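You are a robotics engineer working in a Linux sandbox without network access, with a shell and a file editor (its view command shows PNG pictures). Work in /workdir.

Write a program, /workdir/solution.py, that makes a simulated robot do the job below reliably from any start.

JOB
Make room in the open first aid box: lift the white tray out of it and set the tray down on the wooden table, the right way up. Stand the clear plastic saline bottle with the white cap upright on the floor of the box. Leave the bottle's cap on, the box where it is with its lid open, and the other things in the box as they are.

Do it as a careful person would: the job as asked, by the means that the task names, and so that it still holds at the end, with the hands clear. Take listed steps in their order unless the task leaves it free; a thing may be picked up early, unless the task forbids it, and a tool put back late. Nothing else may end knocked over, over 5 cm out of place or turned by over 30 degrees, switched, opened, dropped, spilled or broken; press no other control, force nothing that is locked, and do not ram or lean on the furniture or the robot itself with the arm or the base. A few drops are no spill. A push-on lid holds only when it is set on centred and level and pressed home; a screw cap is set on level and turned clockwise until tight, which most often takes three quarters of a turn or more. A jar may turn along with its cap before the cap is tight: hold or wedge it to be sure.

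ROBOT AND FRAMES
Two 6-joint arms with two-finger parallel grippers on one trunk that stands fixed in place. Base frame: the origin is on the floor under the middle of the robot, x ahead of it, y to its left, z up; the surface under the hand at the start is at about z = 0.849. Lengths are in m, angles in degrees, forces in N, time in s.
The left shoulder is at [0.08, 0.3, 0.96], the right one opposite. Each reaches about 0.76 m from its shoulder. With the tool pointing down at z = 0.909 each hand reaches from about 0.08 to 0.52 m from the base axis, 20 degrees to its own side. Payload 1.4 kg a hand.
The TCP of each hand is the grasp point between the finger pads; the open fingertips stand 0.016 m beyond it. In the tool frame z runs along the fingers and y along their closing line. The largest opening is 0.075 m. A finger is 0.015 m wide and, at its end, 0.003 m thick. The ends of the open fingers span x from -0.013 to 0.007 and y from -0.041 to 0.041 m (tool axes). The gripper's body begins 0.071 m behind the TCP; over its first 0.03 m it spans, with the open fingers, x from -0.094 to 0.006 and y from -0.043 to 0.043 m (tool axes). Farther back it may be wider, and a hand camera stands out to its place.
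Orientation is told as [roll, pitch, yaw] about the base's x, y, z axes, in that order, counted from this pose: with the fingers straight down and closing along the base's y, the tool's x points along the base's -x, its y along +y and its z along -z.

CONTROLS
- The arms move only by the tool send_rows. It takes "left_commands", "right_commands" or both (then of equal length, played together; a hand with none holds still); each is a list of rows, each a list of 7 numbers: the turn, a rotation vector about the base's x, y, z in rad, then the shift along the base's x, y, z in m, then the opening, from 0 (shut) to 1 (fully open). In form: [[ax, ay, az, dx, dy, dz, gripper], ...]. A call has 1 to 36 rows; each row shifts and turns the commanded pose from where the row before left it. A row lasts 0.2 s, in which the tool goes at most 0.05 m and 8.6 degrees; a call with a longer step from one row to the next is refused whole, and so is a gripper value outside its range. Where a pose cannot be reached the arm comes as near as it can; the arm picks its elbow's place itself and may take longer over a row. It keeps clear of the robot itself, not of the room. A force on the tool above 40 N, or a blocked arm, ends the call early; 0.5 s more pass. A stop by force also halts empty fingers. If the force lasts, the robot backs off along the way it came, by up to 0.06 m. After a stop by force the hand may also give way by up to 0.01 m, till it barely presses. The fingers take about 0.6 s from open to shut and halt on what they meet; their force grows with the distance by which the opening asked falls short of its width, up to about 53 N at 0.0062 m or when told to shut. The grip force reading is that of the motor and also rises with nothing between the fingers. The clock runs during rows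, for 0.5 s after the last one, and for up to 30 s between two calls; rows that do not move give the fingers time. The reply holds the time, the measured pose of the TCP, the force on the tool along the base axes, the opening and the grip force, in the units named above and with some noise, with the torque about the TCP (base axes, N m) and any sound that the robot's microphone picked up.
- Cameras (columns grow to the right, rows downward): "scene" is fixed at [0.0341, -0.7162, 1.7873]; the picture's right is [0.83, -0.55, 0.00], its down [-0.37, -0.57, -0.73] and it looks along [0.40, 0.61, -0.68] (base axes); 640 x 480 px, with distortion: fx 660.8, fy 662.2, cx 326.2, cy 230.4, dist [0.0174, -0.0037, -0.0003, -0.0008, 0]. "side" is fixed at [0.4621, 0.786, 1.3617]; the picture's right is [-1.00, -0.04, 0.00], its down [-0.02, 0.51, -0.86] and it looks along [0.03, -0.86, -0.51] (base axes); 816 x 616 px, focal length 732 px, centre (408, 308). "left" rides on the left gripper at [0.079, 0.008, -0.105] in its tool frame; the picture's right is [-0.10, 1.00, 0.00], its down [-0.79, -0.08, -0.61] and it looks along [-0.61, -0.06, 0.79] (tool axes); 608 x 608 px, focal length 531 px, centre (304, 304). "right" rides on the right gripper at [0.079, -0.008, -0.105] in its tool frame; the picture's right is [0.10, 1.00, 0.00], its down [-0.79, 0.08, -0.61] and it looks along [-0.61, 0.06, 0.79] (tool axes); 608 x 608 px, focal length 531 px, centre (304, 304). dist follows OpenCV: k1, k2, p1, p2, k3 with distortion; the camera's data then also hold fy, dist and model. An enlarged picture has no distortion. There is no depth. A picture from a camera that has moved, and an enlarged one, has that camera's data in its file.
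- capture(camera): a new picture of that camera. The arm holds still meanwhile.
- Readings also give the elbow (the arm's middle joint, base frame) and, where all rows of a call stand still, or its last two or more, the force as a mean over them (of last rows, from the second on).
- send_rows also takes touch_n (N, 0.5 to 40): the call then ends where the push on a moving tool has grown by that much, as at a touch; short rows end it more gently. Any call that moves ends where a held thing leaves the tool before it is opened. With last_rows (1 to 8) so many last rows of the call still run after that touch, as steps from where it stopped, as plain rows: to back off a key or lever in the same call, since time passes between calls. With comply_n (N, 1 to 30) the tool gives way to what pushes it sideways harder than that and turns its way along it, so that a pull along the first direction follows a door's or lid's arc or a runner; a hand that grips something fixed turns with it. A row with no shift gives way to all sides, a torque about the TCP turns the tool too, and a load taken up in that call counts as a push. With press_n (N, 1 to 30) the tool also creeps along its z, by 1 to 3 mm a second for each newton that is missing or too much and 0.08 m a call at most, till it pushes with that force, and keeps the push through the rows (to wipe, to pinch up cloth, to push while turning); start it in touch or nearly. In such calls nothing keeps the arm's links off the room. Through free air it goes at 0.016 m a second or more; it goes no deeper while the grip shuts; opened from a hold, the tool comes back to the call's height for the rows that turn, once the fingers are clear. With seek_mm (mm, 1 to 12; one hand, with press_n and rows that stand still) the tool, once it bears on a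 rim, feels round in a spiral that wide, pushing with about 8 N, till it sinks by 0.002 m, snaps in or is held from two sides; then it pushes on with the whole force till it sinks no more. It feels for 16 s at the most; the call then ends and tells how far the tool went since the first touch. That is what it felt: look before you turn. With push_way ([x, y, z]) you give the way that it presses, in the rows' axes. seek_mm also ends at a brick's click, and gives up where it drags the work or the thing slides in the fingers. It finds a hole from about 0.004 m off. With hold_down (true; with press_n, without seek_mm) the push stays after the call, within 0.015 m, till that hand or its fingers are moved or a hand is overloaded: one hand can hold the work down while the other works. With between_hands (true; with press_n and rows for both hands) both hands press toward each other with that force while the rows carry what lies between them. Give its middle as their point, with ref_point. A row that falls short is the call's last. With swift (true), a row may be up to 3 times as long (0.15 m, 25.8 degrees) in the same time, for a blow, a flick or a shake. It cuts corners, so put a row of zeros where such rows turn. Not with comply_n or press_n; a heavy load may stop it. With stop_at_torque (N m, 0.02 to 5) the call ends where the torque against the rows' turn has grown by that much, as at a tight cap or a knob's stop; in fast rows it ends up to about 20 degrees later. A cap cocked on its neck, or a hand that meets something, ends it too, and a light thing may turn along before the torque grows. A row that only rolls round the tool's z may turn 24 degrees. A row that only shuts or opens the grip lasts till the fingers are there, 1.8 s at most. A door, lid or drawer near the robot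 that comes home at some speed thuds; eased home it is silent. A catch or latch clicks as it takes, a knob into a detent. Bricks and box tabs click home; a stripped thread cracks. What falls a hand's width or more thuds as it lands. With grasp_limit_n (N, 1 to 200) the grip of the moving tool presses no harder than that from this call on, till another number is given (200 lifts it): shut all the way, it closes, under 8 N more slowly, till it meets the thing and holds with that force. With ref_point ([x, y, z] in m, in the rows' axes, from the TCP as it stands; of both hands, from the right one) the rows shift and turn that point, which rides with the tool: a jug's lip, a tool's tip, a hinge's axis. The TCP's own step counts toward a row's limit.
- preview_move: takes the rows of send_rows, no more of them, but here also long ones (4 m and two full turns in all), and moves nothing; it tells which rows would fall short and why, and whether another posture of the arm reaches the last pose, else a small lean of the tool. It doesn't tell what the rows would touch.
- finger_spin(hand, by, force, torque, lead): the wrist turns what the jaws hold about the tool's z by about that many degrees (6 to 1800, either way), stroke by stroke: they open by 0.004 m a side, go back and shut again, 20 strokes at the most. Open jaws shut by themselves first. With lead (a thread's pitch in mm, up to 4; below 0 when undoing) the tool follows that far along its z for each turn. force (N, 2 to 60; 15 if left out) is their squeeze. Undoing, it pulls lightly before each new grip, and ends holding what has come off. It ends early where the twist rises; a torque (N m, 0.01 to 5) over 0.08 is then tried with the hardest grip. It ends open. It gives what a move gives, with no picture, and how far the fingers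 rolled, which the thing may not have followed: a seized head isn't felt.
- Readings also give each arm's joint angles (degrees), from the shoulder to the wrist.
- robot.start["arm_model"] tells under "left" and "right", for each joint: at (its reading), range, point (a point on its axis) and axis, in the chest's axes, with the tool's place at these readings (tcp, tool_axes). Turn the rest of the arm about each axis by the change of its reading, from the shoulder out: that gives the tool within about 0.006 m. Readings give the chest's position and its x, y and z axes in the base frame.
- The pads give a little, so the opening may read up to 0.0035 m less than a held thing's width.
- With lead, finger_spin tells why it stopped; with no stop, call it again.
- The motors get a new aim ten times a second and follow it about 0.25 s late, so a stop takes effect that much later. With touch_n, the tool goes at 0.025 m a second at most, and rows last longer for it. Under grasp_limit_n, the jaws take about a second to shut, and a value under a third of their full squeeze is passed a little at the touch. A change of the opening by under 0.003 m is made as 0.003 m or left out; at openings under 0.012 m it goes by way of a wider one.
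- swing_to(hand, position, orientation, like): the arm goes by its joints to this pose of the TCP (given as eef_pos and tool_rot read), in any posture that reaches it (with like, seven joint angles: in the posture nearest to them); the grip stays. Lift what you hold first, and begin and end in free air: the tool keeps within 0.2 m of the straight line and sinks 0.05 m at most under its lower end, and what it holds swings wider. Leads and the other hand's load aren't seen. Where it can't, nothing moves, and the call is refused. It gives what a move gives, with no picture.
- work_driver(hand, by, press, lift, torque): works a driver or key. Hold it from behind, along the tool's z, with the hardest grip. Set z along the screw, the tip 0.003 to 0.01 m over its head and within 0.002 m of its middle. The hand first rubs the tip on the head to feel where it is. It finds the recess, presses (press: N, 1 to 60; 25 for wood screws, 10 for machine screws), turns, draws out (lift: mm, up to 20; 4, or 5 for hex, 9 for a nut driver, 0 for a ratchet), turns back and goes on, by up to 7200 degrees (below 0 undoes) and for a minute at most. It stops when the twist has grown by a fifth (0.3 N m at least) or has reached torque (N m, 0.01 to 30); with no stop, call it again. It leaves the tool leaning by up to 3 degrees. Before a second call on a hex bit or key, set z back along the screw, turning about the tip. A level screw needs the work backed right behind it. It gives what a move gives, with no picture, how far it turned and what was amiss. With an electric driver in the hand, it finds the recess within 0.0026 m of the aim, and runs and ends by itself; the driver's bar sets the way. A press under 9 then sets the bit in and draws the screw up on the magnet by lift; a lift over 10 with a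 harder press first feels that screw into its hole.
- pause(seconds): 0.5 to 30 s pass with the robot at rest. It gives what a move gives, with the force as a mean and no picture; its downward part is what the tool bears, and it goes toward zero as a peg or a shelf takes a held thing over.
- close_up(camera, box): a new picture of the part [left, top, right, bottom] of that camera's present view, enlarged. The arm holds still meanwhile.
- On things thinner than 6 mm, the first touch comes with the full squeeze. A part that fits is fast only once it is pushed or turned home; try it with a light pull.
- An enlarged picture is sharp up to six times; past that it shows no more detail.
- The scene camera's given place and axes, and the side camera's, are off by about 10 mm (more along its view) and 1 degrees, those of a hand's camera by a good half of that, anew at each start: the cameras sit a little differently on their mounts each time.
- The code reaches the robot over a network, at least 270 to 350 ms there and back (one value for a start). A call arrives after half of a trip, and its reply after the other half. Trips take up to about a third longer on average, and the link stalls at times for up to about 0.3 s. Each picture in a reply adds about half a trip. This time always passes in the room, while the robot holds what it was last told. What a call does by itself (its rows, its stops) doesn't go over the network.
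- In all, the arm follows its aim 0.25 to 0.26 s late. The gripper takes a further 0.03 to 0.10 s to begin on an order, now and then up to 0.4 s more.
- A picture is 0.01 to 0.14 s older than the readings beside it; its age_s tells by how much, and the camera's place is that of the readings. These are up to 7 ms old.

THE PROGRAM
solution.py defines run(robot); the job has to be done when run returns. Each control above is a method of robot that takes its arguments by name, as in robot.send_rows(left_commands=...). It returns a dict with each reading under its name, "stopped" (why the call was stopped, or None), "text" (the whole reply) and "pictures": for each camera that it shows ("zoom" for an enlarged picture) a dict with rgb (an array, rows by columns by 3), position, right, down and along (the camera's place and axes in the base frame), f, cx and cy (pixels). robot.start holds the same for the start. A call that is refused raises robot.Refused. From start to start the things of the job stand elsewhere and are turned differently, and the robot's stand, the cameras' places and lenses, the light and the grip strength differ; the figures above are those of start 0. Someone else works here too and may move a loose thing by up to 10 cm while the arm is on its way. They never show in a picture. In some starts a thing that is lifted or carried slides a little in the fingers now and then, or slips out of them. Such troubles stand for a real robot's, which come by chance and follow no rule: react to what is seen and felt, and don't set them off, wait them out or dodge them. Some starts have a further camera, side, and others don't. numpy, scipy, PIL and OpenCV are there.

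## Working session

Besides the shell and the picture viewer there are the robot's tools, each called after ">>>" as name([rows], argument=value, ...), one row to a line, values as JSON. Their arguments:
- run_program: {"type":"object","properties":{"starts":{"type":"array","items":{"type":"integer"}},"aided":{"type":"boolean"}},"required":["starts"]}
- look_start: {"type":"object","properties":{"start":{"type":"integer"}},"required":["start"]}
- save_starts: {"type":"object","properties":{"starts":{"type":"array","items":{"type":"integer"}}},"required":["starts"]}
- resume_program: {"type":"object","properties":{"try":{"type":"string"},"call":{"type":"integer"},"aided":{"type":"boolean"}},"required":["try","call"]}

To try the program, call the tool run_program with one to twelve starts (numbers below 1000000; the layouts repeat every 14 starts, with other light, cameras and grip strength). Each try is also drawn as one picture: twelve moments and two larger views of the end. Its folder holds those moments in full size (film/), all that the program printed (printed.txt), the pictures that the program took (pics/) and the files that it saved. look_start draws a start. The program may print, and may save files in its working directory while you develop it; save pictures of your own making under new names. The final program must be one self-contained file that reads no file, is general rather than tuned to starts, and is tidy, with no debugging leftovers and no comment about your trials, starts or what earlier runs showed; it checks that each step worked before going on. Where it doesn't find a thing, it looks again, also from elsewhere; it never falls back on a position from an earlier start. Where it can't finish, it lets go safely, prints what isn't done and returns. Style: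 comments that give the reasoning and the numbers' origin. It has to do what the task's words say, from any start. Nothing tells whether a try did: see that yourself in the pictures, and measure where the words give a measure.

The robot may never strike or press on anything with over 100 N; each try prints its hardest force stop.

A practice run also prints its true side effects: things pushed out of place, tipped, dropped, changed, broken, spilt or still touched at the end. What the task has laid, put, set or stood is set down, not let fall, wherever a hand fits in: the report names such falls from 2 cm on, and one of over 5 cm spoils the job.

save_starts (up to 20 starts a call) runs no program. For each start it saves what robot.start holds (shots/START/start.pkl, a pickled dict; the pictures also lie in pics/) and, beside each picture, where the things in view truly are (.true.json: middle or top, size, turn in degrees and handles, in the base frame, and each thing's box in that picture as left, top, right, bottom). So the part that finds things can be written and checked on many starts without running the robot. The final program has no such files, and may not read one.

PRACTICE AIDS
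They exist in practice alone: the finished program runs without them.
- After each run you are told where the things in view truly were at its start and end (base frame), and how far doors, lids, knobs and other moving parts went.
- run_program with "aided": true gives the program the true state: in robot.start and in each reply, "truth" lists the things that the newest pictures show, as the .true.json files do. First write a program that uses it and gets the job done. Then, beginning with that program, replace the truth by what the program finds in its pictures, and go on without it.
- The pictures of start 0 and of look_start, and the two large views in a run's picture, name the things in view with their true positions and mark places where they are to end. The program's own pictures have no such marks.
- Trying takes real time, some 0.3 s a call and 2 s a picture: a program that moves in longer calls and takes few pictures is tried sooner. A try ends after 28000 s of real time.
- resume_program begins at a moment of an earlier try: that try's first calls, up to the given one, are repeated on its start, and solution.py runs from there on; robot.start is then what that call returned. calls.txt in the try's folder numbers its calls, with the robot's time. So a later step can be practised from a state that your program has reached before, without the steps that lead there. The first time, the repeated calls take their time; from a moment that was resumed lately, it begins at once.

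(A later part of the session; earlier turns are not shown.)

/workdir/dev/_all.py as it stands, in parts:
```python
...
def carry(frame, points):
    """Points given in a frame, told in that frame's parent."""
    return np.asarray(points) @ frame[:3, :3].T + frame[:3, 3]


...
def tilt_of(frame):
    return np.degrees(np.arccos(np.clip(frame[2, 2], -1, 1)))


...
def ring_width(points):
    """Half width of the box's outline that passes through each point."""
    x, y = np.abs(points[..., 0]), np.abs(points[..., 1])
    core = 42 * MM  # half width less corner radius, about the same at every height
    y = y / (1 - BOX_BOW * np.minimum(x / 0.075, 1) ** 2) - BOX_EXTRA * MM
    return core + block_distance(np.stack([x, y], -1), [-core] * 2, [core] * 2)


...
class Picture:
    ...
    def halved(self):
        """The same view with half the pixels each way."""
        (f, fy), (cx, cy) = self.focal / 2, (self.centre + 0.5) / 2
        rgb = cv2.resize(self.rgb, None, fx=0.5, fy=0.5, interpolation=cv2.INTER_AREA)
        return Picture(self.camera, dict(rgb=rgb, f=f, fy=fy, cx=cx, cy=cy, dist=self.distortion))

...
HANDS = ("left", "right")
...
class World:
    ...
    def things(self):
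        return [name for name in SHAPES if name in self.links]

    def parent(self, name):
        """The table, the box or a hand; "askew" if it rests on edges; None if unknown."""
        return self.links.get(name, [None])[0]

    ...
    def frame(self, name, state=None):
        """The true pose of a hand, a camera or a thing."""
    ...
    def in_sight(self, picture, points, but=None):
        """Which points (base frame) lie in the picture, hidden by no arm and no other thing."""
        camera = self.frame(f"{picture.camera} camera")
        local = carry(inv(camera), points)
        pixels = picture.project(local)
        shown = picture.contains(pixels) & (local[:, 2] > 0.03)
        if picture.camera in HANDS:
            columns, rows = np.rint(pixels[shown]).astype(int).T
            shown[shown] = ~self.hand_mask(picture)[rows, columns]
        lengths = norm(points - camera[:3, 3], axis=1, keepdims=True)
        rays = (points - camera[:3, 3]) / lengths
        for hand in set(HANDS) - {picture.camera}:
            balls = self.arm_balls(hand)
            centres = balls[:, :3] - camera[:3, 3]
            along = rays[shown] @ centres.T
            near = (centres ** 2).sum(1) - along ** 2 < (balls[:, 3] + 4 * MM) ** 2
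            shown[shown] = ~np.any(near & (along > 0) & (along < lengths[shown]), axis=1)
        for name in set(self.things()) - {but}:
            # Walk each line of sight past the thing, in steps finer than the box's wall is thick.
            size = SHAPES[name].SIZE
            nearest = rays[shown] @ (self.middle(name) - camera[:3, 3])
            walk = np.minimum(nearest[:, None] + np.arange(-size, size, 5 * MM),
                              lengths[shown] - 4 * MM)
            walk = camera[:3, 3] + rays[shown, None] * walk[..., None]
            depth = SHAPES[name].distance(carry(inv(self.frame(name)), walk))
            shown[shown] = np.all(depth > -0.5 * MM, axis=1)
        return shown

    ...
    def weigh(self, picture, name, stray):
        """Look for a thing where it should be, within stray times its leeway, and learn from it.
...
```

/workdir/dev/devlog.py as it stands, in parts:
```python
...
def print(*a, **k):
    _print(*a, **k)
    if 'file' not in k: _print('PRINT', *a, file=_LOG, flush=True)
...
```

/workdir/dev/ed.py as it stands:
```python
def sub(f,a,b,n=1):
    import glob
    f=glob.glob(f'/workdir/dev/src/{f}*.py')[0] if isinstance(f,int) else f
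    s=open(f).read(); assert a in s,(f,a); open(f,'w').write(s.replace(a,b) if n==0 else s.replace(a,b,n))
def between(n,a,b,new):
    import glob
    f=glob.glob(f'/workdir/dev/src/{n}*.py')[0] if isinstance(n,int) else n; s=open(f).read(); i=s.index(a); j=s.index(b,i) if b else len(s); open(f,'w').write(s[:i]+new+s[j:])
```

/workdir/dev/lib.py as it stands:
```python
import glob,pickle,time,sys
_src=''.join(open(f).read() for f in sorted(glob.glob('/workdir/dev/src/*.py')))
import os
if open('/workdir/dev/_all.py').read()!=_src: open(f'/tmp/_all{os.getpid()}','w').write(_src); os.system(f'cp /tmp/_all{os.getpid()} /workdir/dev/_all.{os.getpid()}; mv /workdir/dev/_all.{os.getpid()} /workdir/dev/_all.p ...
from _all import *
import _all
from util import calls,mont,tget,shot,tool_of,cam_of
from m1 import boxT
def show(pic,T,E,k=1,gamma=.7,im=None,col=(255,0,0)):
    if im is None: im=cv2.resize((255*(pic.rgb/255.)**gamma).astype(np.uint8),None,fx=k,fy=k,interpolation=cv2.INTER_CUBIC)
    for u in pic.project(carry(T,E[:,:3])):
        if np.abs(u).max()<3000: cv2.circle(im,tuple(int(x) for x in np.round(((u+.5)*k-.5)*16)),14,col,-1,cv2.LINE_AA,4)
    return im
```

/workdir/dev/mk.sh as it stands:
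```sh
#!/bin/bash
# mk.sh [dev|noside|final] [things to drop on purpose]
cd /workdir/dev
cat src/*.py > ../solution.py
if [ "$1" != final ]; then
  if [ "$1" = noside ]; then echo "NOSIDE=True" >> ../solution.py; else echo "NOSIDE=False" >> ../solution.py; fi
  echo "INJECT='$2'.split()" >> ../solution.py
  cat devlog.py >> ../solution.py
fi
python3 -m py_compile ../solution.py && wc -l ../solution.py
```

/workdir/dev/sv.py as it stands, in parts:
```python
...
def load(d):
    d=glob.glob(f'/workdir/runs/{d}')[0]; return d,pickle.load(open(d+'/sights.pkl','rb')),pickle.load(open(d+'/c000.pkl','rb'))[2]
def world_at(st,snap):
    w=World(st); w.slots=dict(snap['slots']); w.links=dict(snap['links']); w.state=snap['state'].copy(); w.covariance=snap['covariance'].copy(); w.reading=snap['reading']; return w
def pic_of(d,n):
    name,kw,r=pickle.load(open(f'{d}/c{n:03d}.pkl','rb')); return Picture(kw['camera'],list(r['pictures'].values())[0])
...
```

View /workdir/tmp/a.png

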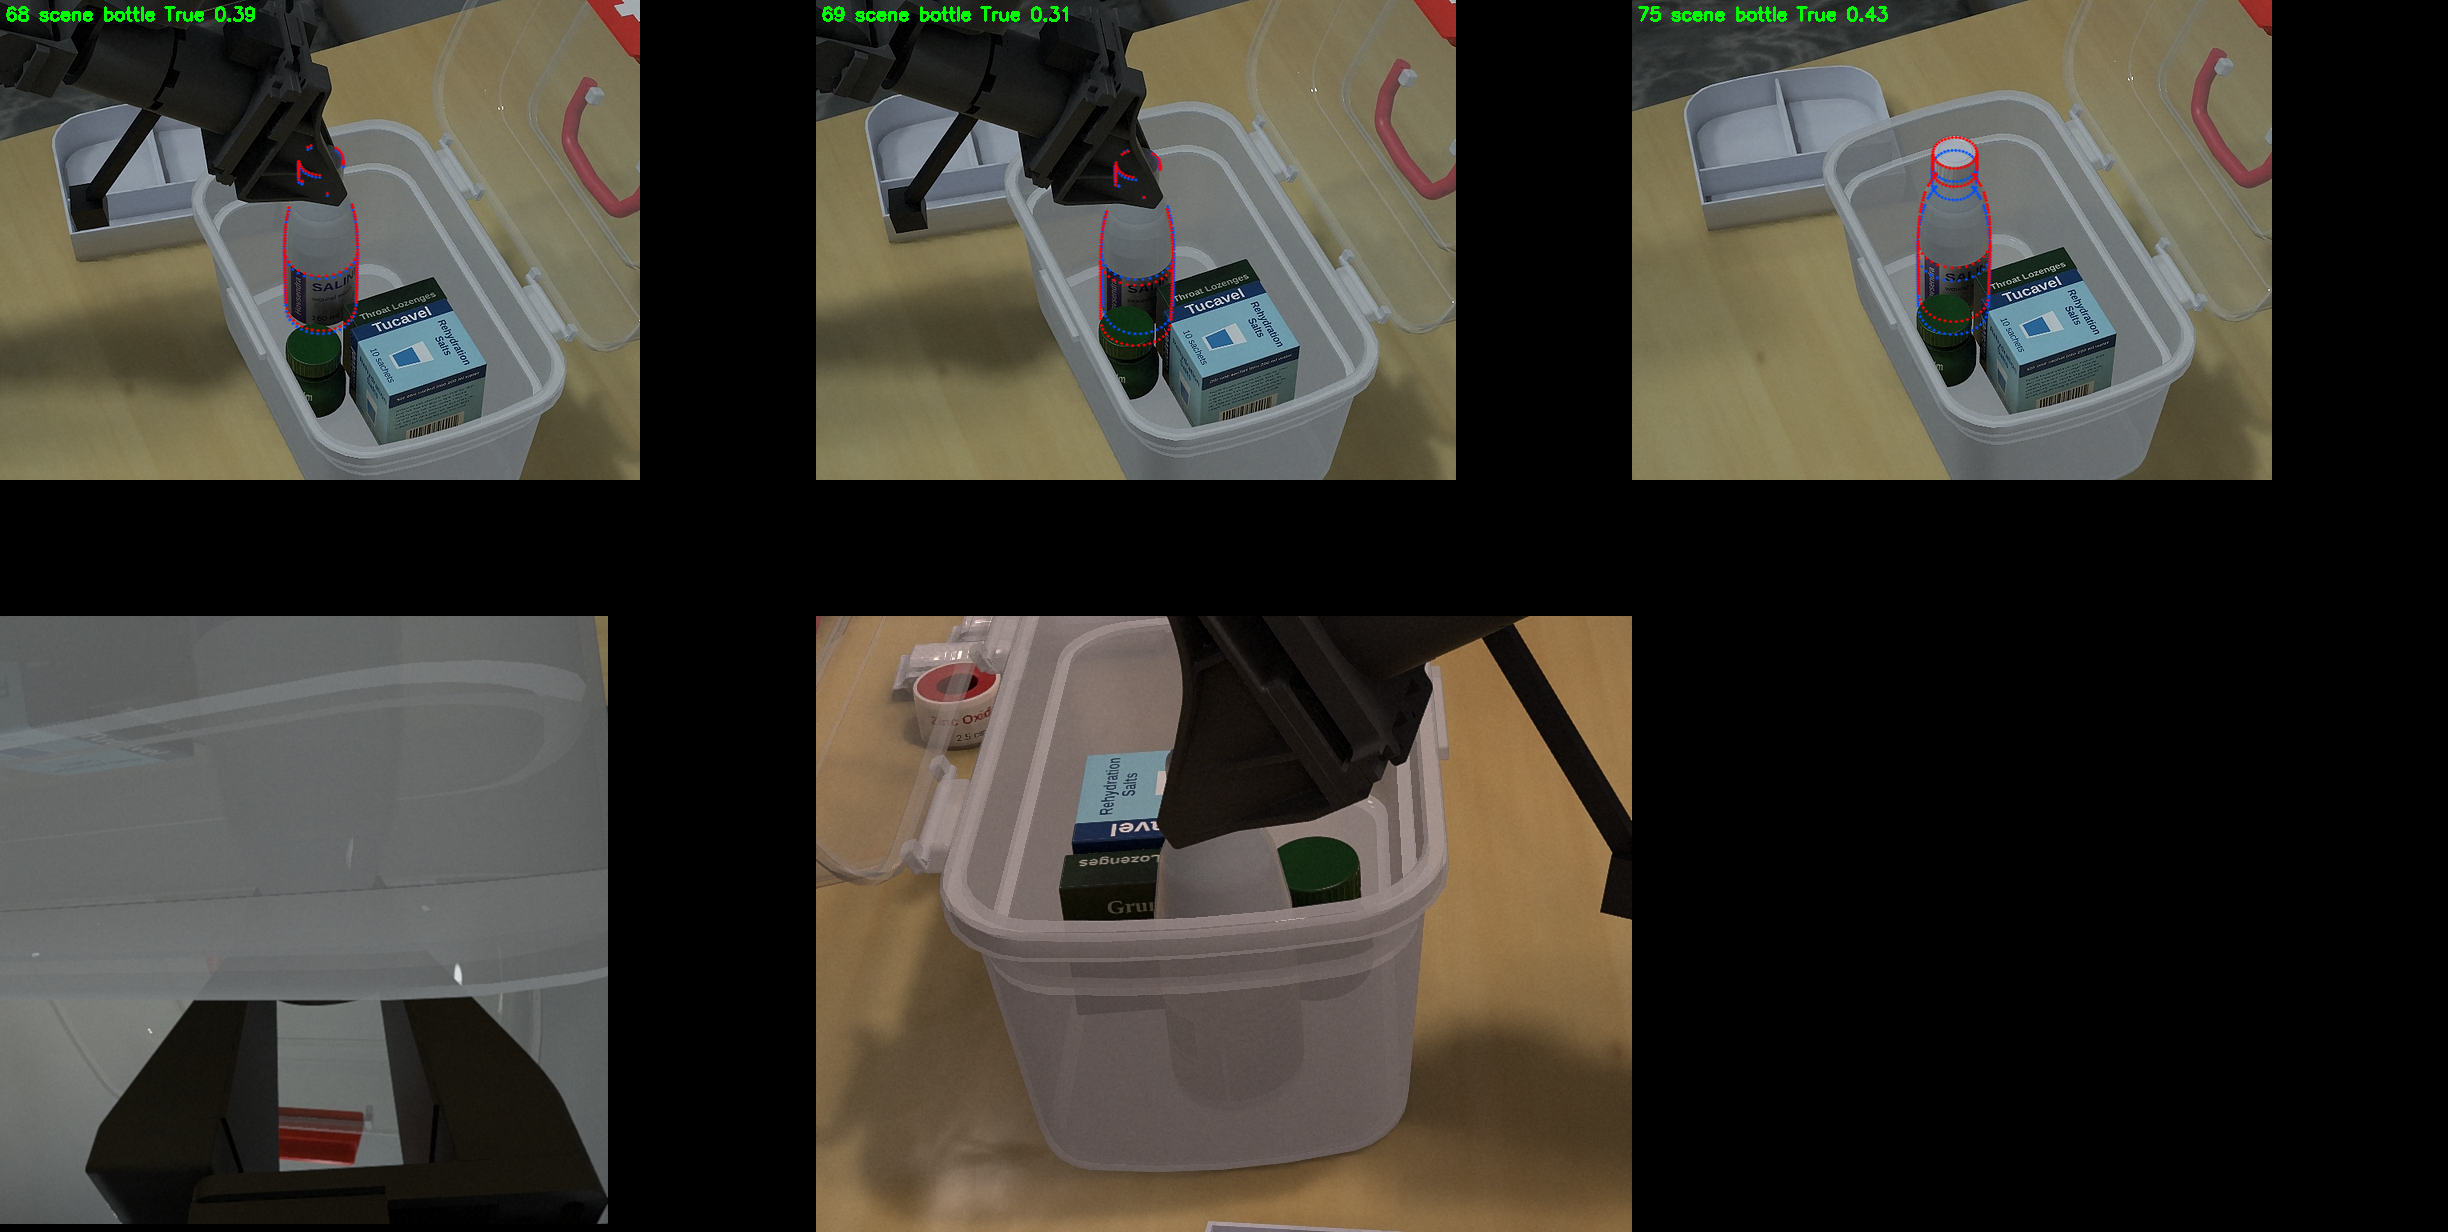

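```bash
cd /workdir/dev && export OMP_NUM_THREADS=1 OPENBLAS_NUM_THREADS=1 && cat > t13.py <<'EOF'
# refit bottle-in-box sights
from sv import *
rows=[]
for d in sorted(sum((glob.glob(f'/workdir/runs/{p}') for p in sys.argv[1:]),[])):
    try: d,S,st=load(d.split('/')[-1])
    except Exception: continue
    done=set()
    for i,(n,cam,name,r,b,a,q) in enumerate(S):
        if name!='bottle' or n is None or n in done: continue
        w=world_at(st,b)
        if 'box' not in w.links: continue
        L=inv(w.frame('box'))@w.frame('bottle')
        if ring_width(L[:3,3])>0.066 or L[2,3]>0.06: continue
        done.add(n); pic=pic_of(d,n); held=w.parent(name) in HANDS
        if cam in HANDS and held: pic=pic.halved()
        x=w.weigh(pic,name,1); L2=inv(w.frame('box'))@w.frame('bottle')
        mv=norm(L2[:3,3]-L[:3,3])*1e3; rows.append((held,cam in HANDS,x,mv,tilt_of(L2)))
        if x<0 or mv>6 or tilt_of(L2)>3: print(d[14:],i,cam,held,f'z {L[2,3]*1e3:.0f} w {x:+.2f} moved {mv:.1f} tilt {tilt_of(L2):.1f}')
rows=np.array(rows)
for h in (1,0):
    for c in (1,0):
        R=rows[(rows[:,0]==h)&(rows[:,1]==c)]
        if len(R): print('held',h,'handcam',c,len(R),'pos',(R[:,2]>0).sum(),'zero',(R[:,2]==0).sum(),'neg',(R[:,2]<0).sum(),'move',np.percentile(R[:,3],[50,90,100]).round(1))
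EOF
python3 t13.py '012*' '013*' '014*' > /tmp/old.txt; cat > /tmp/e.py <<'EOF'
import sys; sys.path.insert(0,'/workdir/dev')
from ed import *
sub(50,'''        for name in set(self.things()) - {but}:
            # Walk''','''        for name in set(self.things()) - {but}:
            if name == "box":  # its contents may hide whatever is low inside it
                local = carry(inv(self.frame(name)), points)
                shown &= (ring_width(local) > 0.066) | (local[:, 2] > 0.05)
            # Walk''')
EOF
python3 /tmp/e.py; python3 t13.py '012*' '013*' '014*' > /tmp/new.txt; cat /tmp/old.txt; echo; cat /tmp/new.txt
```

```text
013_start50 105 side True z 2 w +0.07 moved 6.3 tilt 0.5
014_start20 69 scene True z 2 w +0.08 moved 13.2 tilt 6.0
014_start20 75 scene False z 3 w +0.22 moved 11.5 tilt 0.0
held 1 handcam 1 44 pos 44 zero 0 neg 0 move [0.  0.1 0.2]
held 1 handcam 0 95 pos 95 zero 0 neg 0 move [ 0.7  2.1 13.2]
held 0 handcam 0 48 pos 48 zero 0 neg 0 move [ 0.6  3.2 11.5]

013_start50 105 side True z 2 w +0.08 moved 6.2 tilt 0.4
014_start20 75 scene False z 3 w +0.22 moved 11.5 tilt 0.0
held 1 handcam 1 44 pos 44 zero 0 neg 0 move [0.  0.1 0.2]
held 1 handcam 0 95 pos 90 zero 5 neg 0 move [0.5 0.9 6.2]
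held 0 handcam 0 48 pos 48 zero 0 neg 0 move [ 0.6  3.4 11.5]
```

```bash
cd /workdir/dev && ./mk.sh noside "tray bottle"; df -h /workdir | tail -1
```

```text
2061 ../solution.py
/dev/vda        252G   11G   71G  13% /
```

>>> run_program(starts=[0,3,4,6,8,10], aided=true)

```text
start 0: the program ran to its end; ended at 481 s after 194 calls; force stops 0; side effects: none; picture: runs/015_start0/film.png
truly, at the start (base frame, m): white tray middle [0.567, 0.308, 0.957], turned -87.0 degrees; wooden table top [0.73, -0.15, 0.849], turned -87.0 degrees; clear saline bottle middle [0.564, -0.026, 0.918], turned -137.0 degrees; first aid box top [0.57, 0.243, 0.852], turned -87.0 degrees; green balm jar middle [0.536, 0.256, 0.877], turned -67.0 degrees; balm jar lid middle [0.536, 0.256, 0.899], turned -67.0 degrees; first aid box middle [0.573, 0.243, 0.912], turned -87.0 degrees; dark green carton middle [0.597, 0.266, 0.883], turned -86.0 degrees; white tape cover middle [0.644, -0.135, 0.863], turned -67.0 degrees; tape spool middle [0.644, -0.135, 0.863], turned -67.0 degrees; light blue carton middle [0.595, 0.222, 0.885], turned -86.0 degrees; gauze packet middle [0.727, -0.249, 0.854]; clear saline bottle cap middle [0.564, -0.026, 0.982], turned -137.0 degrees; bandage roll middle [0.739, -0.156, 0.862]; short bandage roll middle [0.783, -0.121, 0.862]; white tape cover middle [0.776, -0.08, 0.863], turned -137.0 degrees
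truly, at the end (base frame, m): white tray middle [0.491, -0.128, 0.865], turned -149.0 degrees; wooden table top [0.73, -0.15, 0.849], turned -87.0 degrees; clear saline bottle middle [0.542, 0.318, 0.921], turned -92.0 degrees; first aid box top [0.57, 0.243, 0.852], turned -87.0 degrees; clear saline bottle cap middle [0.542, 0.318, 0.985], turned -92.0 degrees; balm jar lid middle [0.536, 0.256, 0.899], turned -67.0 degrees; green balm jar middle [0.536, 0.256, 0.877], turned -67.0 degrees; first aid box middle [0.573, 0.244, 0.912], turned -87.0 degrees; dark green carton middle [0.597, 0.266, 0.883], turned -86.0 degrees; light blue carton middle [0.595, 0.222, 0.885], turned -86.0 degrees
truly, parts that move: first aid box lid turns from 0 (shut) to 115 (open) degrees: 115 at the start, 115 to 115 on the way, 115 at the end; red carrying handle turns from 0 (shut) to 90 (open) degrees: 0 at the start, 0 to 0.2 on the way, 0.2 at the end; red latch turns from 0 (shut) to 80 (open) degrees: -20 at the start, -20 to -20 on the way, -20 at the end
injected drop of tray
Trouble: the tray has left the fingers.
touch 0.006 10.2 [6.  1.6 5.2] 1.5
injected drop of bottle
Trouble: the bottle has left the fingers.
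touch 0.006 7.5 [ 7.1 -5.8  2.2] 1.3
Done: the tray is on the table and the bottle stands in the box.
calls 195 real 496s cpu 84s

start 3: the program ran to its end; ended at 512 s after 196 calls; force stops 0; side effects: none; picture: runs/015_start3/film.png
truly, at the start (base frame, m): white tray middle [0.552, 0.187, 0.967], turned -95.0 degrees; wooden table top [0.653, -0.254, 0.859], turned -95.0 degrees; clear saline bottle middle [0.489, -0.222, 0.928], turned -78.0 degrees; clear saline bottle cap middle [0.489, -0.222, 0.992], turned -78.0 degrees; green balm jar middle [0.514, 0.14, 0.887], turned -75.0 degrees; balm jar lid middle [0.514, 0.14, 0.909], turned -75.0 degrees; white tape cover middle [0.57, -0.227, 0.873], turned -75.0 degrees; tape spool middle [0.57, -0.227, 0.873], turned -75.0 degrees; first aid box middle [0.55, 0.122, 0.922], turned -95.0 degrees; dark green carton middle [0.576, 0.142, 0.893], turned -94.0 degrees; light blue carton middle [0.569, 0.098, 0.895], turned -94.0 degrees; gauze packet middle [0.636, -0.351, 0.864]; bandage roll middle [0.662, -0.261, 0.871]; short bandage roll middle [0.71, -0.233, 0.872]; white tape cover middle [0.709, -0.191, 0.873], turned -145.0 degrees; tape spool middle [0.709, -0.191, 0.873], turned -145.0 degrees
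truly, at the end (base frame, m): white tray middle [0.437, -0.086, 0.875], turned -109.0 degrees; wooden table top [0.653, -0.254, 0.859], turned -95.0 degrees; clear saline bottle middle [0.547, 0.197, 0.931], turned -37.0 degrees; first aid box top [0.547, 0.124, 0.862], turned -95.0 degrees; clear saline bottle cap middle [0.547, 0.197, 0.995], turned -37.0 degrees; balm jar lid middle [0.515, 0.141, 0.909], turned -75.0 degrees; green balm jar middle [0.515, 0.141, 0.887], turned -75.0 degrees; first aid box middle [0.55, 0.123, 0.922], turned -95.0 degrees; white tape cover middle [0.57, -0.227, 0.873], turned -75.0 degrees; tape spool middle [0.57, -0.227, 0.873], turned -75.0 degrees; dark green carton middle [0.576, 0.142, 0.893], turned -94.0 degrees; light blue carton middle [0.569, 0.099, 0.895], turned -94.0 degrees; gauze packet middle [0.636, -0.351, 0.864]
truly, parts that move: first aid box lid turns from 0 (shut) to 115 (open) degrees: 115 at the start, 115 to 115 on the way, 115 at the end; red carrying handle turns from 0 (shut) to 90 (open) degrees: 0 at the start, 0 to 0.2 on the way, 0.2 at the end; red latch turns from 0 (shut) to 80 (open) degrees: -20 at the start, -20 to -20 on the way, -20 at the end
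injected drop of tray
Trouble: the tray has left the fingers.
touch 0.006 11.0 [3.8 0.2 6.3] 1.4
injected drop of bottle
Trouble: the bottle has left the fingers.
touch 0.006 6.8 [ 2.6 -3.3  0.6] 1.0
Done: the tray is on the table and the bottle stands in the box.
calls 197 real 542s cpu 84s

start 4: the program ran to its end; ended at 626 s after 236 calls; force stops 0; side effects: none; picture: runs/015_start4/film.png
truly, at the start (base frame, m): white tray middle [0.544, 0.188, 0.956], turned -83.0 degrees; wooden table top [0.736, -0.245, 0.849], turned -83.0 degrees; clear saline bottle middle [0.508, -0.185, 0.918], turned -155.0 degrees; clear saline bottle cap middle [0.508, -0.185, 0.981], turned -155.0 degrees; white tape cover middle [0.649, -0.236, 0.862], turned -63.0 degrees; tape spool middle [0.649, -0.236, 0.862], turned -63.0 degrees; green balm jar middle [0.516, 0.135, 0.877], turned -63.0 degrees; balm jar lid middle [0.516, 0.135, 0.899], turned -63.0 degrees; first aid box middle [0.554, 0.124, 0.912], turned -83.0 degrees; dark green carton middle [0.577, 0.149, 0.883], turned -82.0 degrees; light blue carton middle [0.578, 0.104, 0.885], turned -82.0 degrees; gauze packet middle [0.739, -0.344, 0.854]; bandage roll middle [0.746, -0.25, 0.861]; short bandage roll middle [0.787, -0.212, 0.861]; white tape cover middle [0.777, -0.172, 0.862], turned -133.0 degrees; tape spool middle [0.777, -0.172, 0.862], turned -133.0 degrees
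truly, at the end (base frame, m): white tray middle [0.629, -0.126, 0.864], turned -59.0 degrees; wooden table top [0.736, -0.245, 0.849], turned -83.0 degrees; clear saline bottle middle [0.508, -0.184, 0.918], turned -150.0 degrees; clear saline bottle cap middle [0.508, -0.184, 0.981], turned -150.0 degrees; balm jar lid middle [0.517, 0.135, 0.899], turned -63.0 degrees; green balm jar middle [0.517, 0.135, 0.877], turned -63.0 degrees; first aid box middle [0.555, 0.125, 0.912], turned -83.0 degrees; dark green carton middle [0.577, 0.149, 0.883], turned -82.0 degrees; light blue carton middle [0.579, 0.105, 0.885], turned -82.0 degrees
truly, parts that move: first aid box lid turns from 0 (shut) to 115 (open) degrees: 115 at the start, 115 to 115 on the way, 115 at the end; red carrying handle turns from 0 (shut) to 90 (open) degrees: 0 at the start, 0 to 0.1 on the way, 0.1 at the end; red latch turns from 0 (shut) to 80 (open) degrees: -20 at the start, -20 to -20 on the way, -20 at the end
injected drop of tray
Trouble: the tray has left the fingers.
touch 0.006 13.1 [ 6.2 -0.5  6.3] 1.7
Trouble: stopped in row 8 (left hand): the held thing left the tool; the commanded pose is now the measured one.
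Trouble: something is in the left hand's way.
Trouble: something is in the left hand's way.
Trouble: something is in the left hand's way.
Trouble: something is in the left hand's way.
Not done: the bottle has not been seen standing in the box.
calls 237 real 554s cpu 89s

start 6: the program ran to its end; ended at 535 s after 220 calls; force stops 0; side effects: none; picture: runs/015_start6/film.png
truly, at the start (base frame, m): white tray middle [0.608, 0.163, 0.948], turned -90.0 degrees; wooden table top [0.7, -0.161, 0.841], turned -90.0 degrees; clear saline bottle middle [0.462, -0.062, 0.91], turned -35.0 degrees; first aid box top [0.608, 0.098, 0.844], turned -90.0 degrees; balm jar lid middle [0.575, 0.112, 0.891], turned -70.0 degrees; green balm jar middle [0.575, 0.112, 0.869], turned -70.0 degrees; clear saline bottle cap middle [0.462, -0.062, 0.973], turned -35.0 degrees; white tape cover middle [0.615, -0.142, 0.854], turned -70.0 degrees; tape spool middle [0.615, -0.142, 0.854], turned -70.0 degrees; first aid box middle [0.611, 0.098, 0.904], turned -90.0 degrees; dark green carton middle [0.636, 0.119, 0.875], turned -89.0 degrees; gauze packet middle [0.692, -0.259, 0.846]; light blue carton middle [0.633, 0.075, 0.877], turned -89.0 degrees; bandage roll middle [0.709, -0.167, 0.853]; short bandage roll middle [0.755, -0.134, 0.853]; white tape cover middle [0.75, -0.093, 0.854], turned -140.0 degrees
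truly, at the end (base frame, m): white tray middle [0.543, 0.349, 0.856], turned -99.0 degrees; wooden table top [0.7, -0.161, 0.841], turned -90.0 degrees; clear saline bottle middle [0.605, 0.171, 0.913], turned -7.0 degrees; first aid box top [0.608, 0.098, 0.844], turned -90.0 degrees; clear saline bottle cap middle [0.605, 0.171, 0.976], turned -7.0 degrees; balm jar lid middle [0.575, 0.113, 0.891], turned -70.0 degrees; green balm jar middle [0.575, 0.113, 0.869], turned -70.0 degrees
truly, parts that move: first aid box lid turns from 0 (shut) to 115 (open) degrees: 115 at the start, 115 to 115 on the way, 115 at the end; red carrying handle turns from 0 (shut) to 90 (open) degrees: 0 at the start, 0 to 0.2 on the way, 0.2 at the end; red latch turns from 0 (shut) to 80 (open) degrees: -20 at the start, -20 to -20 on the way, -20 at the end
Trouble: the tray is not where it was.
injected drop of tray
Trouble: the tray has left the fingers.
touch 0.006 6.0 [0.6 1.4 1.1] 0.8
injected drop of bottle
Trouble: the bottle has left the fingers.
touch 0.006 4.0 [ 1.9 -1.6 -2. ] 0.5
Done: the tray is on the table and the bottle stands in the box.
calls 221 real 549s cpu 93s

start 8: the program ran to its end; ended at 644 s after 251 calls; force stops 0; side effects: none; picture: runs/015_start8/film.png
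truly, at the start (base frame, m): white tray middle [0.54, 0.203, 0.951], turned -95.0 degrees; wooden table top [0.646, -0.188, 0.844], turned -95.0 degrees; clear saline bottle middle [0.441, -0.221, 0.912], turned 86.0 degrees; clear saline bottle cap middle [0.441, -0.221, 0.976], turned 86.0 degrees; balm jar lid middle [0.502, 0.156, 0.893], turned -75.0 degrees; green balm jar middle [0.502, 0.156, 0.871], turned -75.0 degrees; first aid box middle [0.537, 0.138, 0.906], turned -95.0 degrees; white tape cover middle [0.563, -0.162, 0.857], turned -75.0 degrees; tape spool middle [0.563, -0.162, 0.857], turned -75.0 degrees; dark green carton middle [0.564, 0.158, 0.877], turned -94.0 degrees; light blue carton middle [0.556, 0.114, 0.879], turned -94.0 degrees; gauze packet middle [0.629, -0.286, 0.848]; bandage roll middle [0.654, -0.195, 0.856]; short bandage roll middle [0.702, -0.167, 0.856]; white tape cover middle [0.701, -0.126, 0.857], turned -145.0 degrees; tape spool middle [0.701, -0.126, 0.857], turned -145.0 degrees
truly, at the end (base frame, m): white tray middle [0.418, -0.077, 0.859], turned -110.0 degrees; wooden table top [0.646, -0.188, 0.844], turned -95.0 degrees; clear saline bottle middle [0.536, 0.209, 0.915], turned 133.0 degrees; clear saline bottle cap middle [0.536, 0.209, 0.979], turned 133.0 degrees; balm jar lid middle [0.503, 0.157, 0.893], turned -75.0 degrees; green balm jar middle [0.503, 0.157, 0.871], turned -75.0 degrees; first aid box middle [0.538, 0.139, 0.906], turned -95.0 degrees; dark green carton middle [0.565, 0.158, 0.877], turned -94.0 degrees; white tape cover middle [0.563, -0.162, 0.857], turned -75.0 degrees; tape spool middle [0.563, -0.162, 0.857], turned -75.0 degrees; light blue carton middle [0.557,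 0.114, 0.879], turned -94.0 degrees; gauze packet middle [0.629, -0.286, 0.848]
truly, parts that move: first aid box lid turns from 0 (shut) to 115 (open) degrees: 115 at the start, 115 to 115 on the way, 115 at the end; red carrying handle turns from 0 (shut) to 90 (open) degrees: 0 at the start, 0 to 0.2 on the way, 0.2 at the end; red latch turns from 0 (shut) to 80 (open) degrees: -20 at the start, -20 to -20 on the way, -20 at the end
injected drop of tray
Trouble: the tray has left the fingers.
touch 0.006 9.6 [0.7 0.1 3.7] 0.5
injected drop of bottle
Trouble: the bottle has left the fingers.
Trouble: stopped in row 11 (left hand): the held thing left the tool; the commanded pose is now the measured one.
touch 0.006 3.7 [ 0.3 -3.9 -2.3] 1.2
touch 0.01 7.7 [ 4.6 -7.2 -2.2] 2.3
Done: the tray is on the table and the bottle stands in the box.
calls 252 real 672s cpu 100s

start 10: the program ran to its end; ended at 576 s after 201 calls; force stops 0; side effects: none; picture: runs/015_start10/film.png
truly, at the start (base frame, m): white tray middle [0.51, 0.208, 0.954], turned -89.0 degrees; wooden table top [0.696, -0.111, 0.846], turned -89.0 degrees; clear saline bottle middle [0.485, -0.191, 0.915], turned 170.0 degrees; first aid box top [0.512, 0.144, 0.849], turned -89.0 degrees; clear saline bottle cap middle [0.485, -0.191, 0.979], turned 170.0 degrees; green balm jar middle [0.478, 0.157, 0.874], turned -69.0 degrees; first aid box middle [0.515, 0.144, 0.909], turned -89.0 degrees; dark green carton middle [0.539, 0.166, 0.88], turned -88.0 degrees; light blue carton middle [0.537, 0.122, 0.882], turned -88.0 degrees; white tape cover middle [0.61, -0.094, 0.86], turned -69.0 degrees; tape spool middle [0.61, -0.094, 0.86], turned -69.0 degrees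; gauze packet middle [0.69, -0.21, 0.851]; bandage roll middle [0.705, -0.117, 0.858]; red carrying handle middle [0.668, 0.146, 1.011], turned to 0.0 degrees (shut 0.0, open 90.0); short bandage roll middle [0.75, -0.084, 0.859]; first aid box lid middle [0.667, 0.147, 1.039], turned to 115.0 degrees (shut 0.0, open 115.0)
truly, at the end (base frame, m): white tray middle [0.454, 0.383, 0.862], turned -169.0 degrees; wooden table top [0.696, -0.111, 0.846], turned -89.0 degrees; clear saline bottle middle [0.504, 0.213, 0.918], turned -153.0 degrees; first aid box top [0.512, 0.144, 0.849], turned -89.0 degrees; clear saline bottle cap middle [0.504, 0.213, 0.982], turned -153.0 degrees; balm jar lid middle [0.478, 0.157, 0.896], turned -69.0 degrees; green balm jar middle [0.478, 0.157, 0.874], turned -69.0 degrees; first aid box middle [0.515, 0.144, 0.909], turned -89.0 degrees; dark green carton middle [0.539, 0.166, 0.88], turned -88.0 degrees; light blue carton middle [0.537, 0.122, 0.882], turned -88.0 degrees; red carrying handle middle [0.668, 0.147, 1.011], turned to 0.2 degrees (shut 0.0, open 90.0); first aid box lid middle [0.667, 0.147, 1.039], turned to 115.0 degrees (shut 0.0, open 115.0); red latch middle [0.673, 0.147, 1.128], turned to -20.0 degrees (shut 0.0, open 80.0)
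truly, parts that move: red carrying handle turns from 0 (shut) to 90 (open) degrees: 0 at the start, 0 to 0.2 on the way, 0.2 at the end; first aid box lid turns from 0 (shut) to 115 (open) degrees: 115 at the start, 115 to 115 on the way, 115 at the end; red latch turns from 0 (shut) to 80 (open) degrees: -20 at the start, -20 to -20 on the way, -20 at the end
injected drop of tray
Trouble: the tray has left the fingers.
touch 0.006 4.4 [-0.1  2.6 -0.5] 0.6
injected drop of bottle
Trouble: the bottle has left the fingers.
touch 0.006 5.5 [ 4.4 -3.8 -0.4] 1.2
Done: the tray is on the table and the bottle stands in the box.
calls 202 real 596s cpu 116s
```

```bash
cd /workdir/runs/015_start4 && n=$(grep -n "PLAN bottle" log.txt | head -1 | cut -d: -f1); tail -n +$n log.txt | grep -v "close_up\|capture\|box@table\|tray@table" | cut -c1-220 | head -90
```

```text
PLAN bottle places=10 ('left', 65, array([ -0.,  -0., 129.]), 'box', array([-4., 72.,  3.]), 0, 0.145) 0.4s errors [-0.1  0.2 -0.   1.8 -0.6  1.3] [-0.4 -0.3 -0.1  2.  -0.1 -1.2]
[126] send_rows fingers<pick<_pick left n=4 t=334.4 F=[-0.6, 2.3, -1.0] gap=0.0517 gf=0.0 
   route [0. 0.] [0. 0.] 0.1s
[127] send_rows travel left n=25 t=340.2 F=[-4.4, 5.5, -1.7] gap=0.0517 gf=0.0 
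     miss [0.1 0.1 0.4 2.9 0.6 1.7] q [48. 48. 45. 22. 90.  0.] trim [-0.   0.   0.   1.3 -0.6 -2.4] at [ 507.2 -190.7 1040.9]
   sight#53 left bottle@table +0.07 q=0.39 rel [-1.1 -0.3 -0.2 -3.3 -6.9  7.9] now [ 503.5 -190.5  849.6] yaw -0.0 tilt 0.0
[129] send_rows straight left n=4 t=342.8 F=[-3.2, 2.2, -3.9] gap=0.0517 gf=0.0 
     miss [  1.    0.6   0.1   1.3   0.2 -11.5] q [48. 48. 48. 20. 90. -0.] trim [-0.7 -0.4  0.   0.3 -0.7  5.6] at [ 504.8 -190.3 1027.2]
[130] send_rows straight left n=4 t=344.4 F=[5.2, -6.2, 1.9] gap=0.0517 gf=0.1 
     miss [-0.3 -0.1 -0.2 -0.6 -1.   2.3] q [48. 47. 48. 20. 90.  0.] trim [-0.5 -0.3  0.2  0.7 -0.1  4.1] at [ 502.9 -191.5 1041. ]
[131] send_rows straight left n=7 t=346.6 F=[4.3, -5.3, 0.8] gap=0.0517 gf=0.1 
     miss [-0.   0.1  0.  -1.3 -0.8  1. ] q [48. 46. 56. 13. 90.  0.] trim [-0.4 -0.4  0.1  1.6  0.5  3.4] at [ 502.2 -191.3 1009.7]
   sight#54 left bottle@table +0.11 q=0.49 rel [-0.2 -0.1  0.5 -0.9  0.1  2.2] now [ 503.2 -189.5  849.6] yaw 0.5 tilt 0.0
[133] send_rows straight left n=6 t=349.5 F=[1.7, -1.6, -1.1] gap=0.0517 gf=0.1 
     miss [-0.1 -0.  -0.2 -0.9  0.1 -0.2] q [48. 46. 64.  5. 90.  0.] trim [-0.4 -0.4  0.3  2.2  0.4  3.5] at [ 502.2 -189.3  978.6]
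   sight#55 left bottle@table +0.23 q=0.57 rel [-0.1 -0.  -1.  -1.2  1.5  1. ] now [ 502.8 -188.1  850.3] yaw -0.5 tilt 0.0
[135] send_rows straight left n=3 t=351.9 F=[6.4, -5.6, 1.0] gap=0.0517 gf=0.1 
     miss [-0.  -0.1  0.4  0.6 -0.2 -1.8] q [48. 46. 64.  5. 90. -0.] trim [-0.4 -0.3 -0.   1.8  0.5  4.8] at [ 503.2 -188.2  977.6]
[136] send_rows straight left n=3 t=353.3 F=[1.6, -2.8, -1.5] gap=0.0517 gf=0.1 
     miss [-0.1  0.2  0.1  0.7  0.6 -2.5] q [48. 46. 64.  5. 89. -0.] trim [-0.3 -0.4 -0.1  1.4  0.2  6.5] at [ 503.3 -187.5  977. ]
[137] send_rows straight left n=3 t=354.7 F=[0.8, -2.1, -3.0] gap=0.0517 gf=0.0 
     miss [ 0.1  0.3  0.1 -0.1  1.3 -1.6] q [48. 45. 64.  6. 89. -0.] trim [-0.4 -0.7 -0.1  1.4 -0.8  7.6] at [ 502.6 -186.7  977.9]
[138] send_rows straight left n=3 t=356.1 F=[-0.8, 0.2, -1.2] gap=0.0517 gf=0.0 
     miss [-0.   0.   0.  -0.9 -0.3  2. ] q [48. 45. 64.  6. 90. -0.] trim [-0.4 -0.7 -0.2  2.  -0.6  6.3] at [ 501.8 -188.3  981.5]
[139] send_rows fingers<pick<_pick left n=4 t=359.1 F=[-0.1, 0.6, 0.6] gap=0.0274 gf=19.3 
[140] send_rows straight left n=14 t=361.8 F=[2.5, -2.5, -0.7] gap=0.0 gf=0.1 STOP stopped in row 8 (left hand): the held thing left the tool; the commanded pose is now the measured one
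PRINT Trouble: stopped in row 8 (left hand): the held thing left the tool; the commanded pose is now the measured one.
[141] send_rows fingers<holds<get_clear<step left n=4 t=363.4 F=[0.3, -0.2, 0.0] gap=0.0 gf=0.0 
[142] send_rows fingers<holds<get_clear<step left n=4 t=365.0 F=[0.0, -0.1, 0.1] gap=0.0 gf=0.0 
[143] send_rows fingers<holds<get_clear<step left n=4 t=366.5 F=[0.1, -0.6, -0.3] gap=0.0 gf=0.0 
[144] send_rows fingers<let_go<get_clear<step left n=4 t=368.3 F=[-0.8, 2.0, -0.7] gap=0.0179 gf=0.0 
[145] send_rows rise left n=16 t=372.4 F=[10.4, -10.9, 6.8] gap=0.0179 gf=0.1 
     miss [  2.8   2.5   0.1  -1.3   2.7 -27.1] q [48. 41. 41. 16. 90. -1.] trim [-1.9 -1.8 -0.1  0.9 -1.9 15. ] at [ 504.  -188.7 1169.9]
   route [0. 0.] [0. 0.] 0.1s
[146] send_rows travel left n=25 t=378.3 F=[0.3, -1.4, 1.4] gap=0.0179 gf=0.0 
     miss [-2.5  1.1  0.1 -3.   0.  -7.9] q [ -4. -50. 121.  55.  86.  -0.] trim [-0.2 -2.5 -0.2  3.  -1.9 15. ] at [ 256.2  299.9 1088.1]
   route [0. 0.] [0. 0.] 0.1s
[149] send_rows travel right n=25 t=386.5 F=[-4.7, 2.0, -3.7] gap=0.02 gf=0.0 
     miss [-0.9  0.2  0.1  2.1  0.5  2.6] q [-6.  4. 74. 80. 64. 89.] trim [ 0.6 -0.   0.2 -0.2  0.2  0.3] at [ 410.6 -220.8 1141.3]
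[150] send_rows fingers<view_with<view<search_closely right n=4 t=388.5 F=[-2.1, 0.1, -2.8] gap=0.075 gf=0.0 
   adopt...
   sight#58 scene bottle@table +0.40 q=0.61 rel [ 0.   0.   0.  -0.2 -0.5  0.1] now [ 502.7 -186.9  850. ] yaw 0.0 tilt 0.0
   sight#59 right bottle@table +0.29 q=0.50 rel [-0.6  0.9 -0.6 -6.  -2.8 -3.1] now [ 502.8 -186.5  850.2] yaw -0.4 tilt 0.1
   sight#60 scene bottle@table +0.40 q=0.61 rel [-0.   0.   0.  -1.2 -5.8  0.1] now [ 502.8 -186.5  850.1] yaw 0.0 tilt 0.0
   sight#61 right bottle@table +0.29 q=0.50 rel [-0.6  0.9 -0.6 -6.  -3.2 -3.3] now [ 502.9 -186.2  850.4] yaw -0.4 tilt 0.1
   sight#62 right bottle@table +0.29 q=0.50 rel [-0.5  0.6 -0.7 -1.  -2.1 -1.6] now [ 499.2 -186.2  850.8] yaw -0.5 tilt 0.1
   sight#63 scene bottle@table +0.40 q=0.61 rel [-0.  -0.  -0.   3.5 -0.6 -0. ] now [ 502.6 -186.7  850.2] yaw -0.5 tilt 0.1
   sight#64 scene bottle@table +0.40 q=0.61 rel [ 0.   0.   0.1  3.   9.7 -0. ] now [ 502.5 -187.8  849.7] yaw 0.1 tilt 0.0
   sight#65 right bottle@table +0.29 q=0.50 rel [-0.5  0.9 -0.6 -6.  -2.1 -2.8] now [ 502.7 -187.2  850. ] yaw -0.4 tilt 0.1
   sight#66 scene bottle@table +0.02 q=0.23 rel [-0.  -0.5  0.   0.7 -0.1 -3.9] now [ 497.4 -225.1  874.5] yaw -8.1 tilt 90.0
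   sight#67 right bottle@table -0.15 q=0.04 rel [ 0.  0. -0. -0.  0. -0.] now [ 497.4 -225.1  874.5] yaw -8.1 tilt 90.0
   sight#68 scene bottle@table +0.02 q=0.23 rel [-0.  -0.5 -0.   0.7 -0.1 -2.8] now [ 490.1 -297.6  874.4] yaw -3.0 tilt 90.0
   sight#69 right bottle@table -0.13 q=0.06 rel [-0. -0. -0. -0. -0.  0.] now [ 490.1 -297.6  874.4] yaw -3.0 tilt 90.0
   adopt ['right', 'scene'] bottle True [0.61, 0.61, 0.61, 0.61, 0.57, 0.53] 6.4s ('table', array([ 502.8, -186.5,  850.2]), 0)
   route [0. 0.] [0. 0.] 0.0s
[153] send_rows travel right n=9 t=401.9 F=[0.8, -0.4, 0.6] gap=0.075 gf=0.0 
     miss [ 0.1 -0.7 -0.3  1.8  0.3  3.5] q [-1. 15. 73. 74. 68. 63.] trim [ 0.5  0.5  0.4 -1.4  0.  -2.2] at [ 439.8 -206.8 1071.2]
   sight#70 right bottle@table +0.26 q=0.48 rel [-0.1  0.1 -0.3 -0.6  0.9 -0. ] now [ 503.  -185.9  850.5] yaw -0.7 tilt 0.1
   route [0. 0.] [0. 0.] 0.0s
[156] send_rows travel right n=20 t=408.3 F=[1.0, -0.4, 2.5] gap=0.075 gf=0.1 
     miss [ 0.3 -0.2  0.5 -2.1  0.8 -0.5] q [ -1. -51. 120.  55.  89.  -0.] trim [ 0.3  0.6  0.1  0.  -0.5 -1.8] at [ 257.2 -299.3 1095.4]
   route [0. 0.] [0. 0.] 0.1s
[157] send_rows travel left n=32 t=415.7 F=[-4.1, 2.9, -2.5] gap=0.0179 gf=0.0 
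     miss [  2.1  -4.5   0.6   1.3   0.8 -11.1] q [  29.   23.   77.   65.  116. -102.] trim [-1.7  0.6 -0.6  2.1 -2.5 15. ] at [ 496.3  184.9 1027.6]
[158] send_rows fingers<view_with<view<survey_floor left n=4 t=417.7 F=[-1.5, 1.3, 0.3] gap=0.075 gf=0.1 
   route [0. 0.] [0. 0.] 0.0s
[160] send_rows travel left n=7 t=421.1 F=[-5.1, 4.9, -3.0] gap=0.075 gf=0.0 
     miss [  0.5  -2.1   0.8   0.5   1.6 -10.1] q [  37.   32.   61.   67.  108. -107.] trim [-2.1  2.1 -1.2  1.8 -3.6 15. ] at [ 509.4   70.1 1026.7]
   route [0. 0.] [0. 0.] 0.1s
[162] send_rows travel left n=33 t=429.6 F=[-0.4, -1.0, 2.6] gap=0.075 gf=0.1 
     miss [-2.5  5.4 -1.3 -3.2 -2.6 -8.9] q [ -3. -47. 118.  59.  85.  -1.] trim [-0.4 -1.6 -0.3  4.  -1.8 15. ] at [ 256.1  297.3 1087.1]
PLAN bottle places=10 ('left', 65, array([  0.,   0., 129.]), 'box', array([-2., 72.,  3.]), 0, 0.145) 0.4s errors [-0.5  0.7 -0.7  2.3 -0.7  0.7] [-0.5 -0.3 -0.1  1.7 -0.7 -0.9]
[163] send_rows fingers<pick<_pick left n=4 t=432.4 F=[-0.4, -2.3, -0.1] gap=0.0527 gf=0.1 
   route [0. 0.] [0. 0.] 0.1s
[164] send_rows travel left n=25 t=438.2 F=[-4.9, 6.6, -1.7] gap=0.0527 gf=0.0 
     miss [ 1.9  1.2  0.1  1.5  2.3 -7.3] q [47. 47. 47. 23. 90. -0.] trim [-1.6 -2.5 -0.3  3.  -3.5 15. ] at [ 504.2 -183.4 1033. ]
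   sight#73 left bottle@table +0.11 q=0.47 rel [-0.6 -0.3 -0.1 -0.5 -4.2  5.4] now [ 502.5 -185.8  851.2] yaw -0.6 tilt 0.1
[166] send_rows straight left n=5 t=441.0 F=[2.8, -2.1, -0.2] gap=0.0527 gf=0.1 
     miss [  2.    1.3  -0.    0.8  -0.2 -23. ] q [48. 47. 51. 20. 90. -0.] trim [-2.9 -2.9 -0.3  2.4 -3.4 15. ] at [ 503.3 -185.8 1017.4]
[167] send_rows straight left n=5 t=442.8 F=[4.2, -4.4, 0.4] gap=0.0527 gf=0.1 
     miss [ -0.2  -0.1  -0.2   0.5  -1.7 -14.8] q [48. 45. 54. 15. 90.  0.] trim [-2.7 -2.8 -0.2  2.  -2.2 15. ] at [ 503.1 -187.3 1025.5]
[168] send_rows straight left n=4 t=444.4 F=[-4.4, 4.7, -4.6] gap=0.0527 gf=0.0 
     miss [ -0.1  -0.   -0.1   0.    0.6 -15.6] q [48. 45. 55. 15. 90.  0.] trim [-2.7 -2.8 -0.1  2.  -2.6 15. ] at [ 502.6 -185.1 1024.7]
[169] send_rows straight left n=4 t=446.0 F=[-6.1, 6.5, -3.6] gap=0.0527 gf=0.0 
     miss [-0.  -0.  -0.1 -0.8  0.1 -9.7] q [48. 45. 54. 17. 90.  0.] trim [-2.7 -2.7 -0.1  2.6 -2.6 15. ] at [ 501.8 -185.6 1030.6]
[170] send_rows straight left n=5 t=447.7 F=[3.9, -4.6, 2.2] gap=0.0527 gf=0.1 
     miss [  0.1   0.3  -0.1  -0.5  -0.6 -14.3] q [48. 45. 61. 10. 90.  0.] trim [-2.8 -2.9 -0.   2.9 -2.2 15. ] at [ 502.1 -186.3  996. ]
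[171] send_rows straight left n=4 t=449.3 F=[1.4, -1.1, -2.0] gap=0.0527 gf=0.1 
     miss [  0.1   0.1  -0.1  -0.5  -0.5 -14.5] q [48. 45. 61.  9. 90.  0.] trim [-2.9 -2.9  0.1  3.2 -1.8 15. ] at [ 502.1 -186.2  995.8]
PRINT Trouble: something is in the left hand's way.
```

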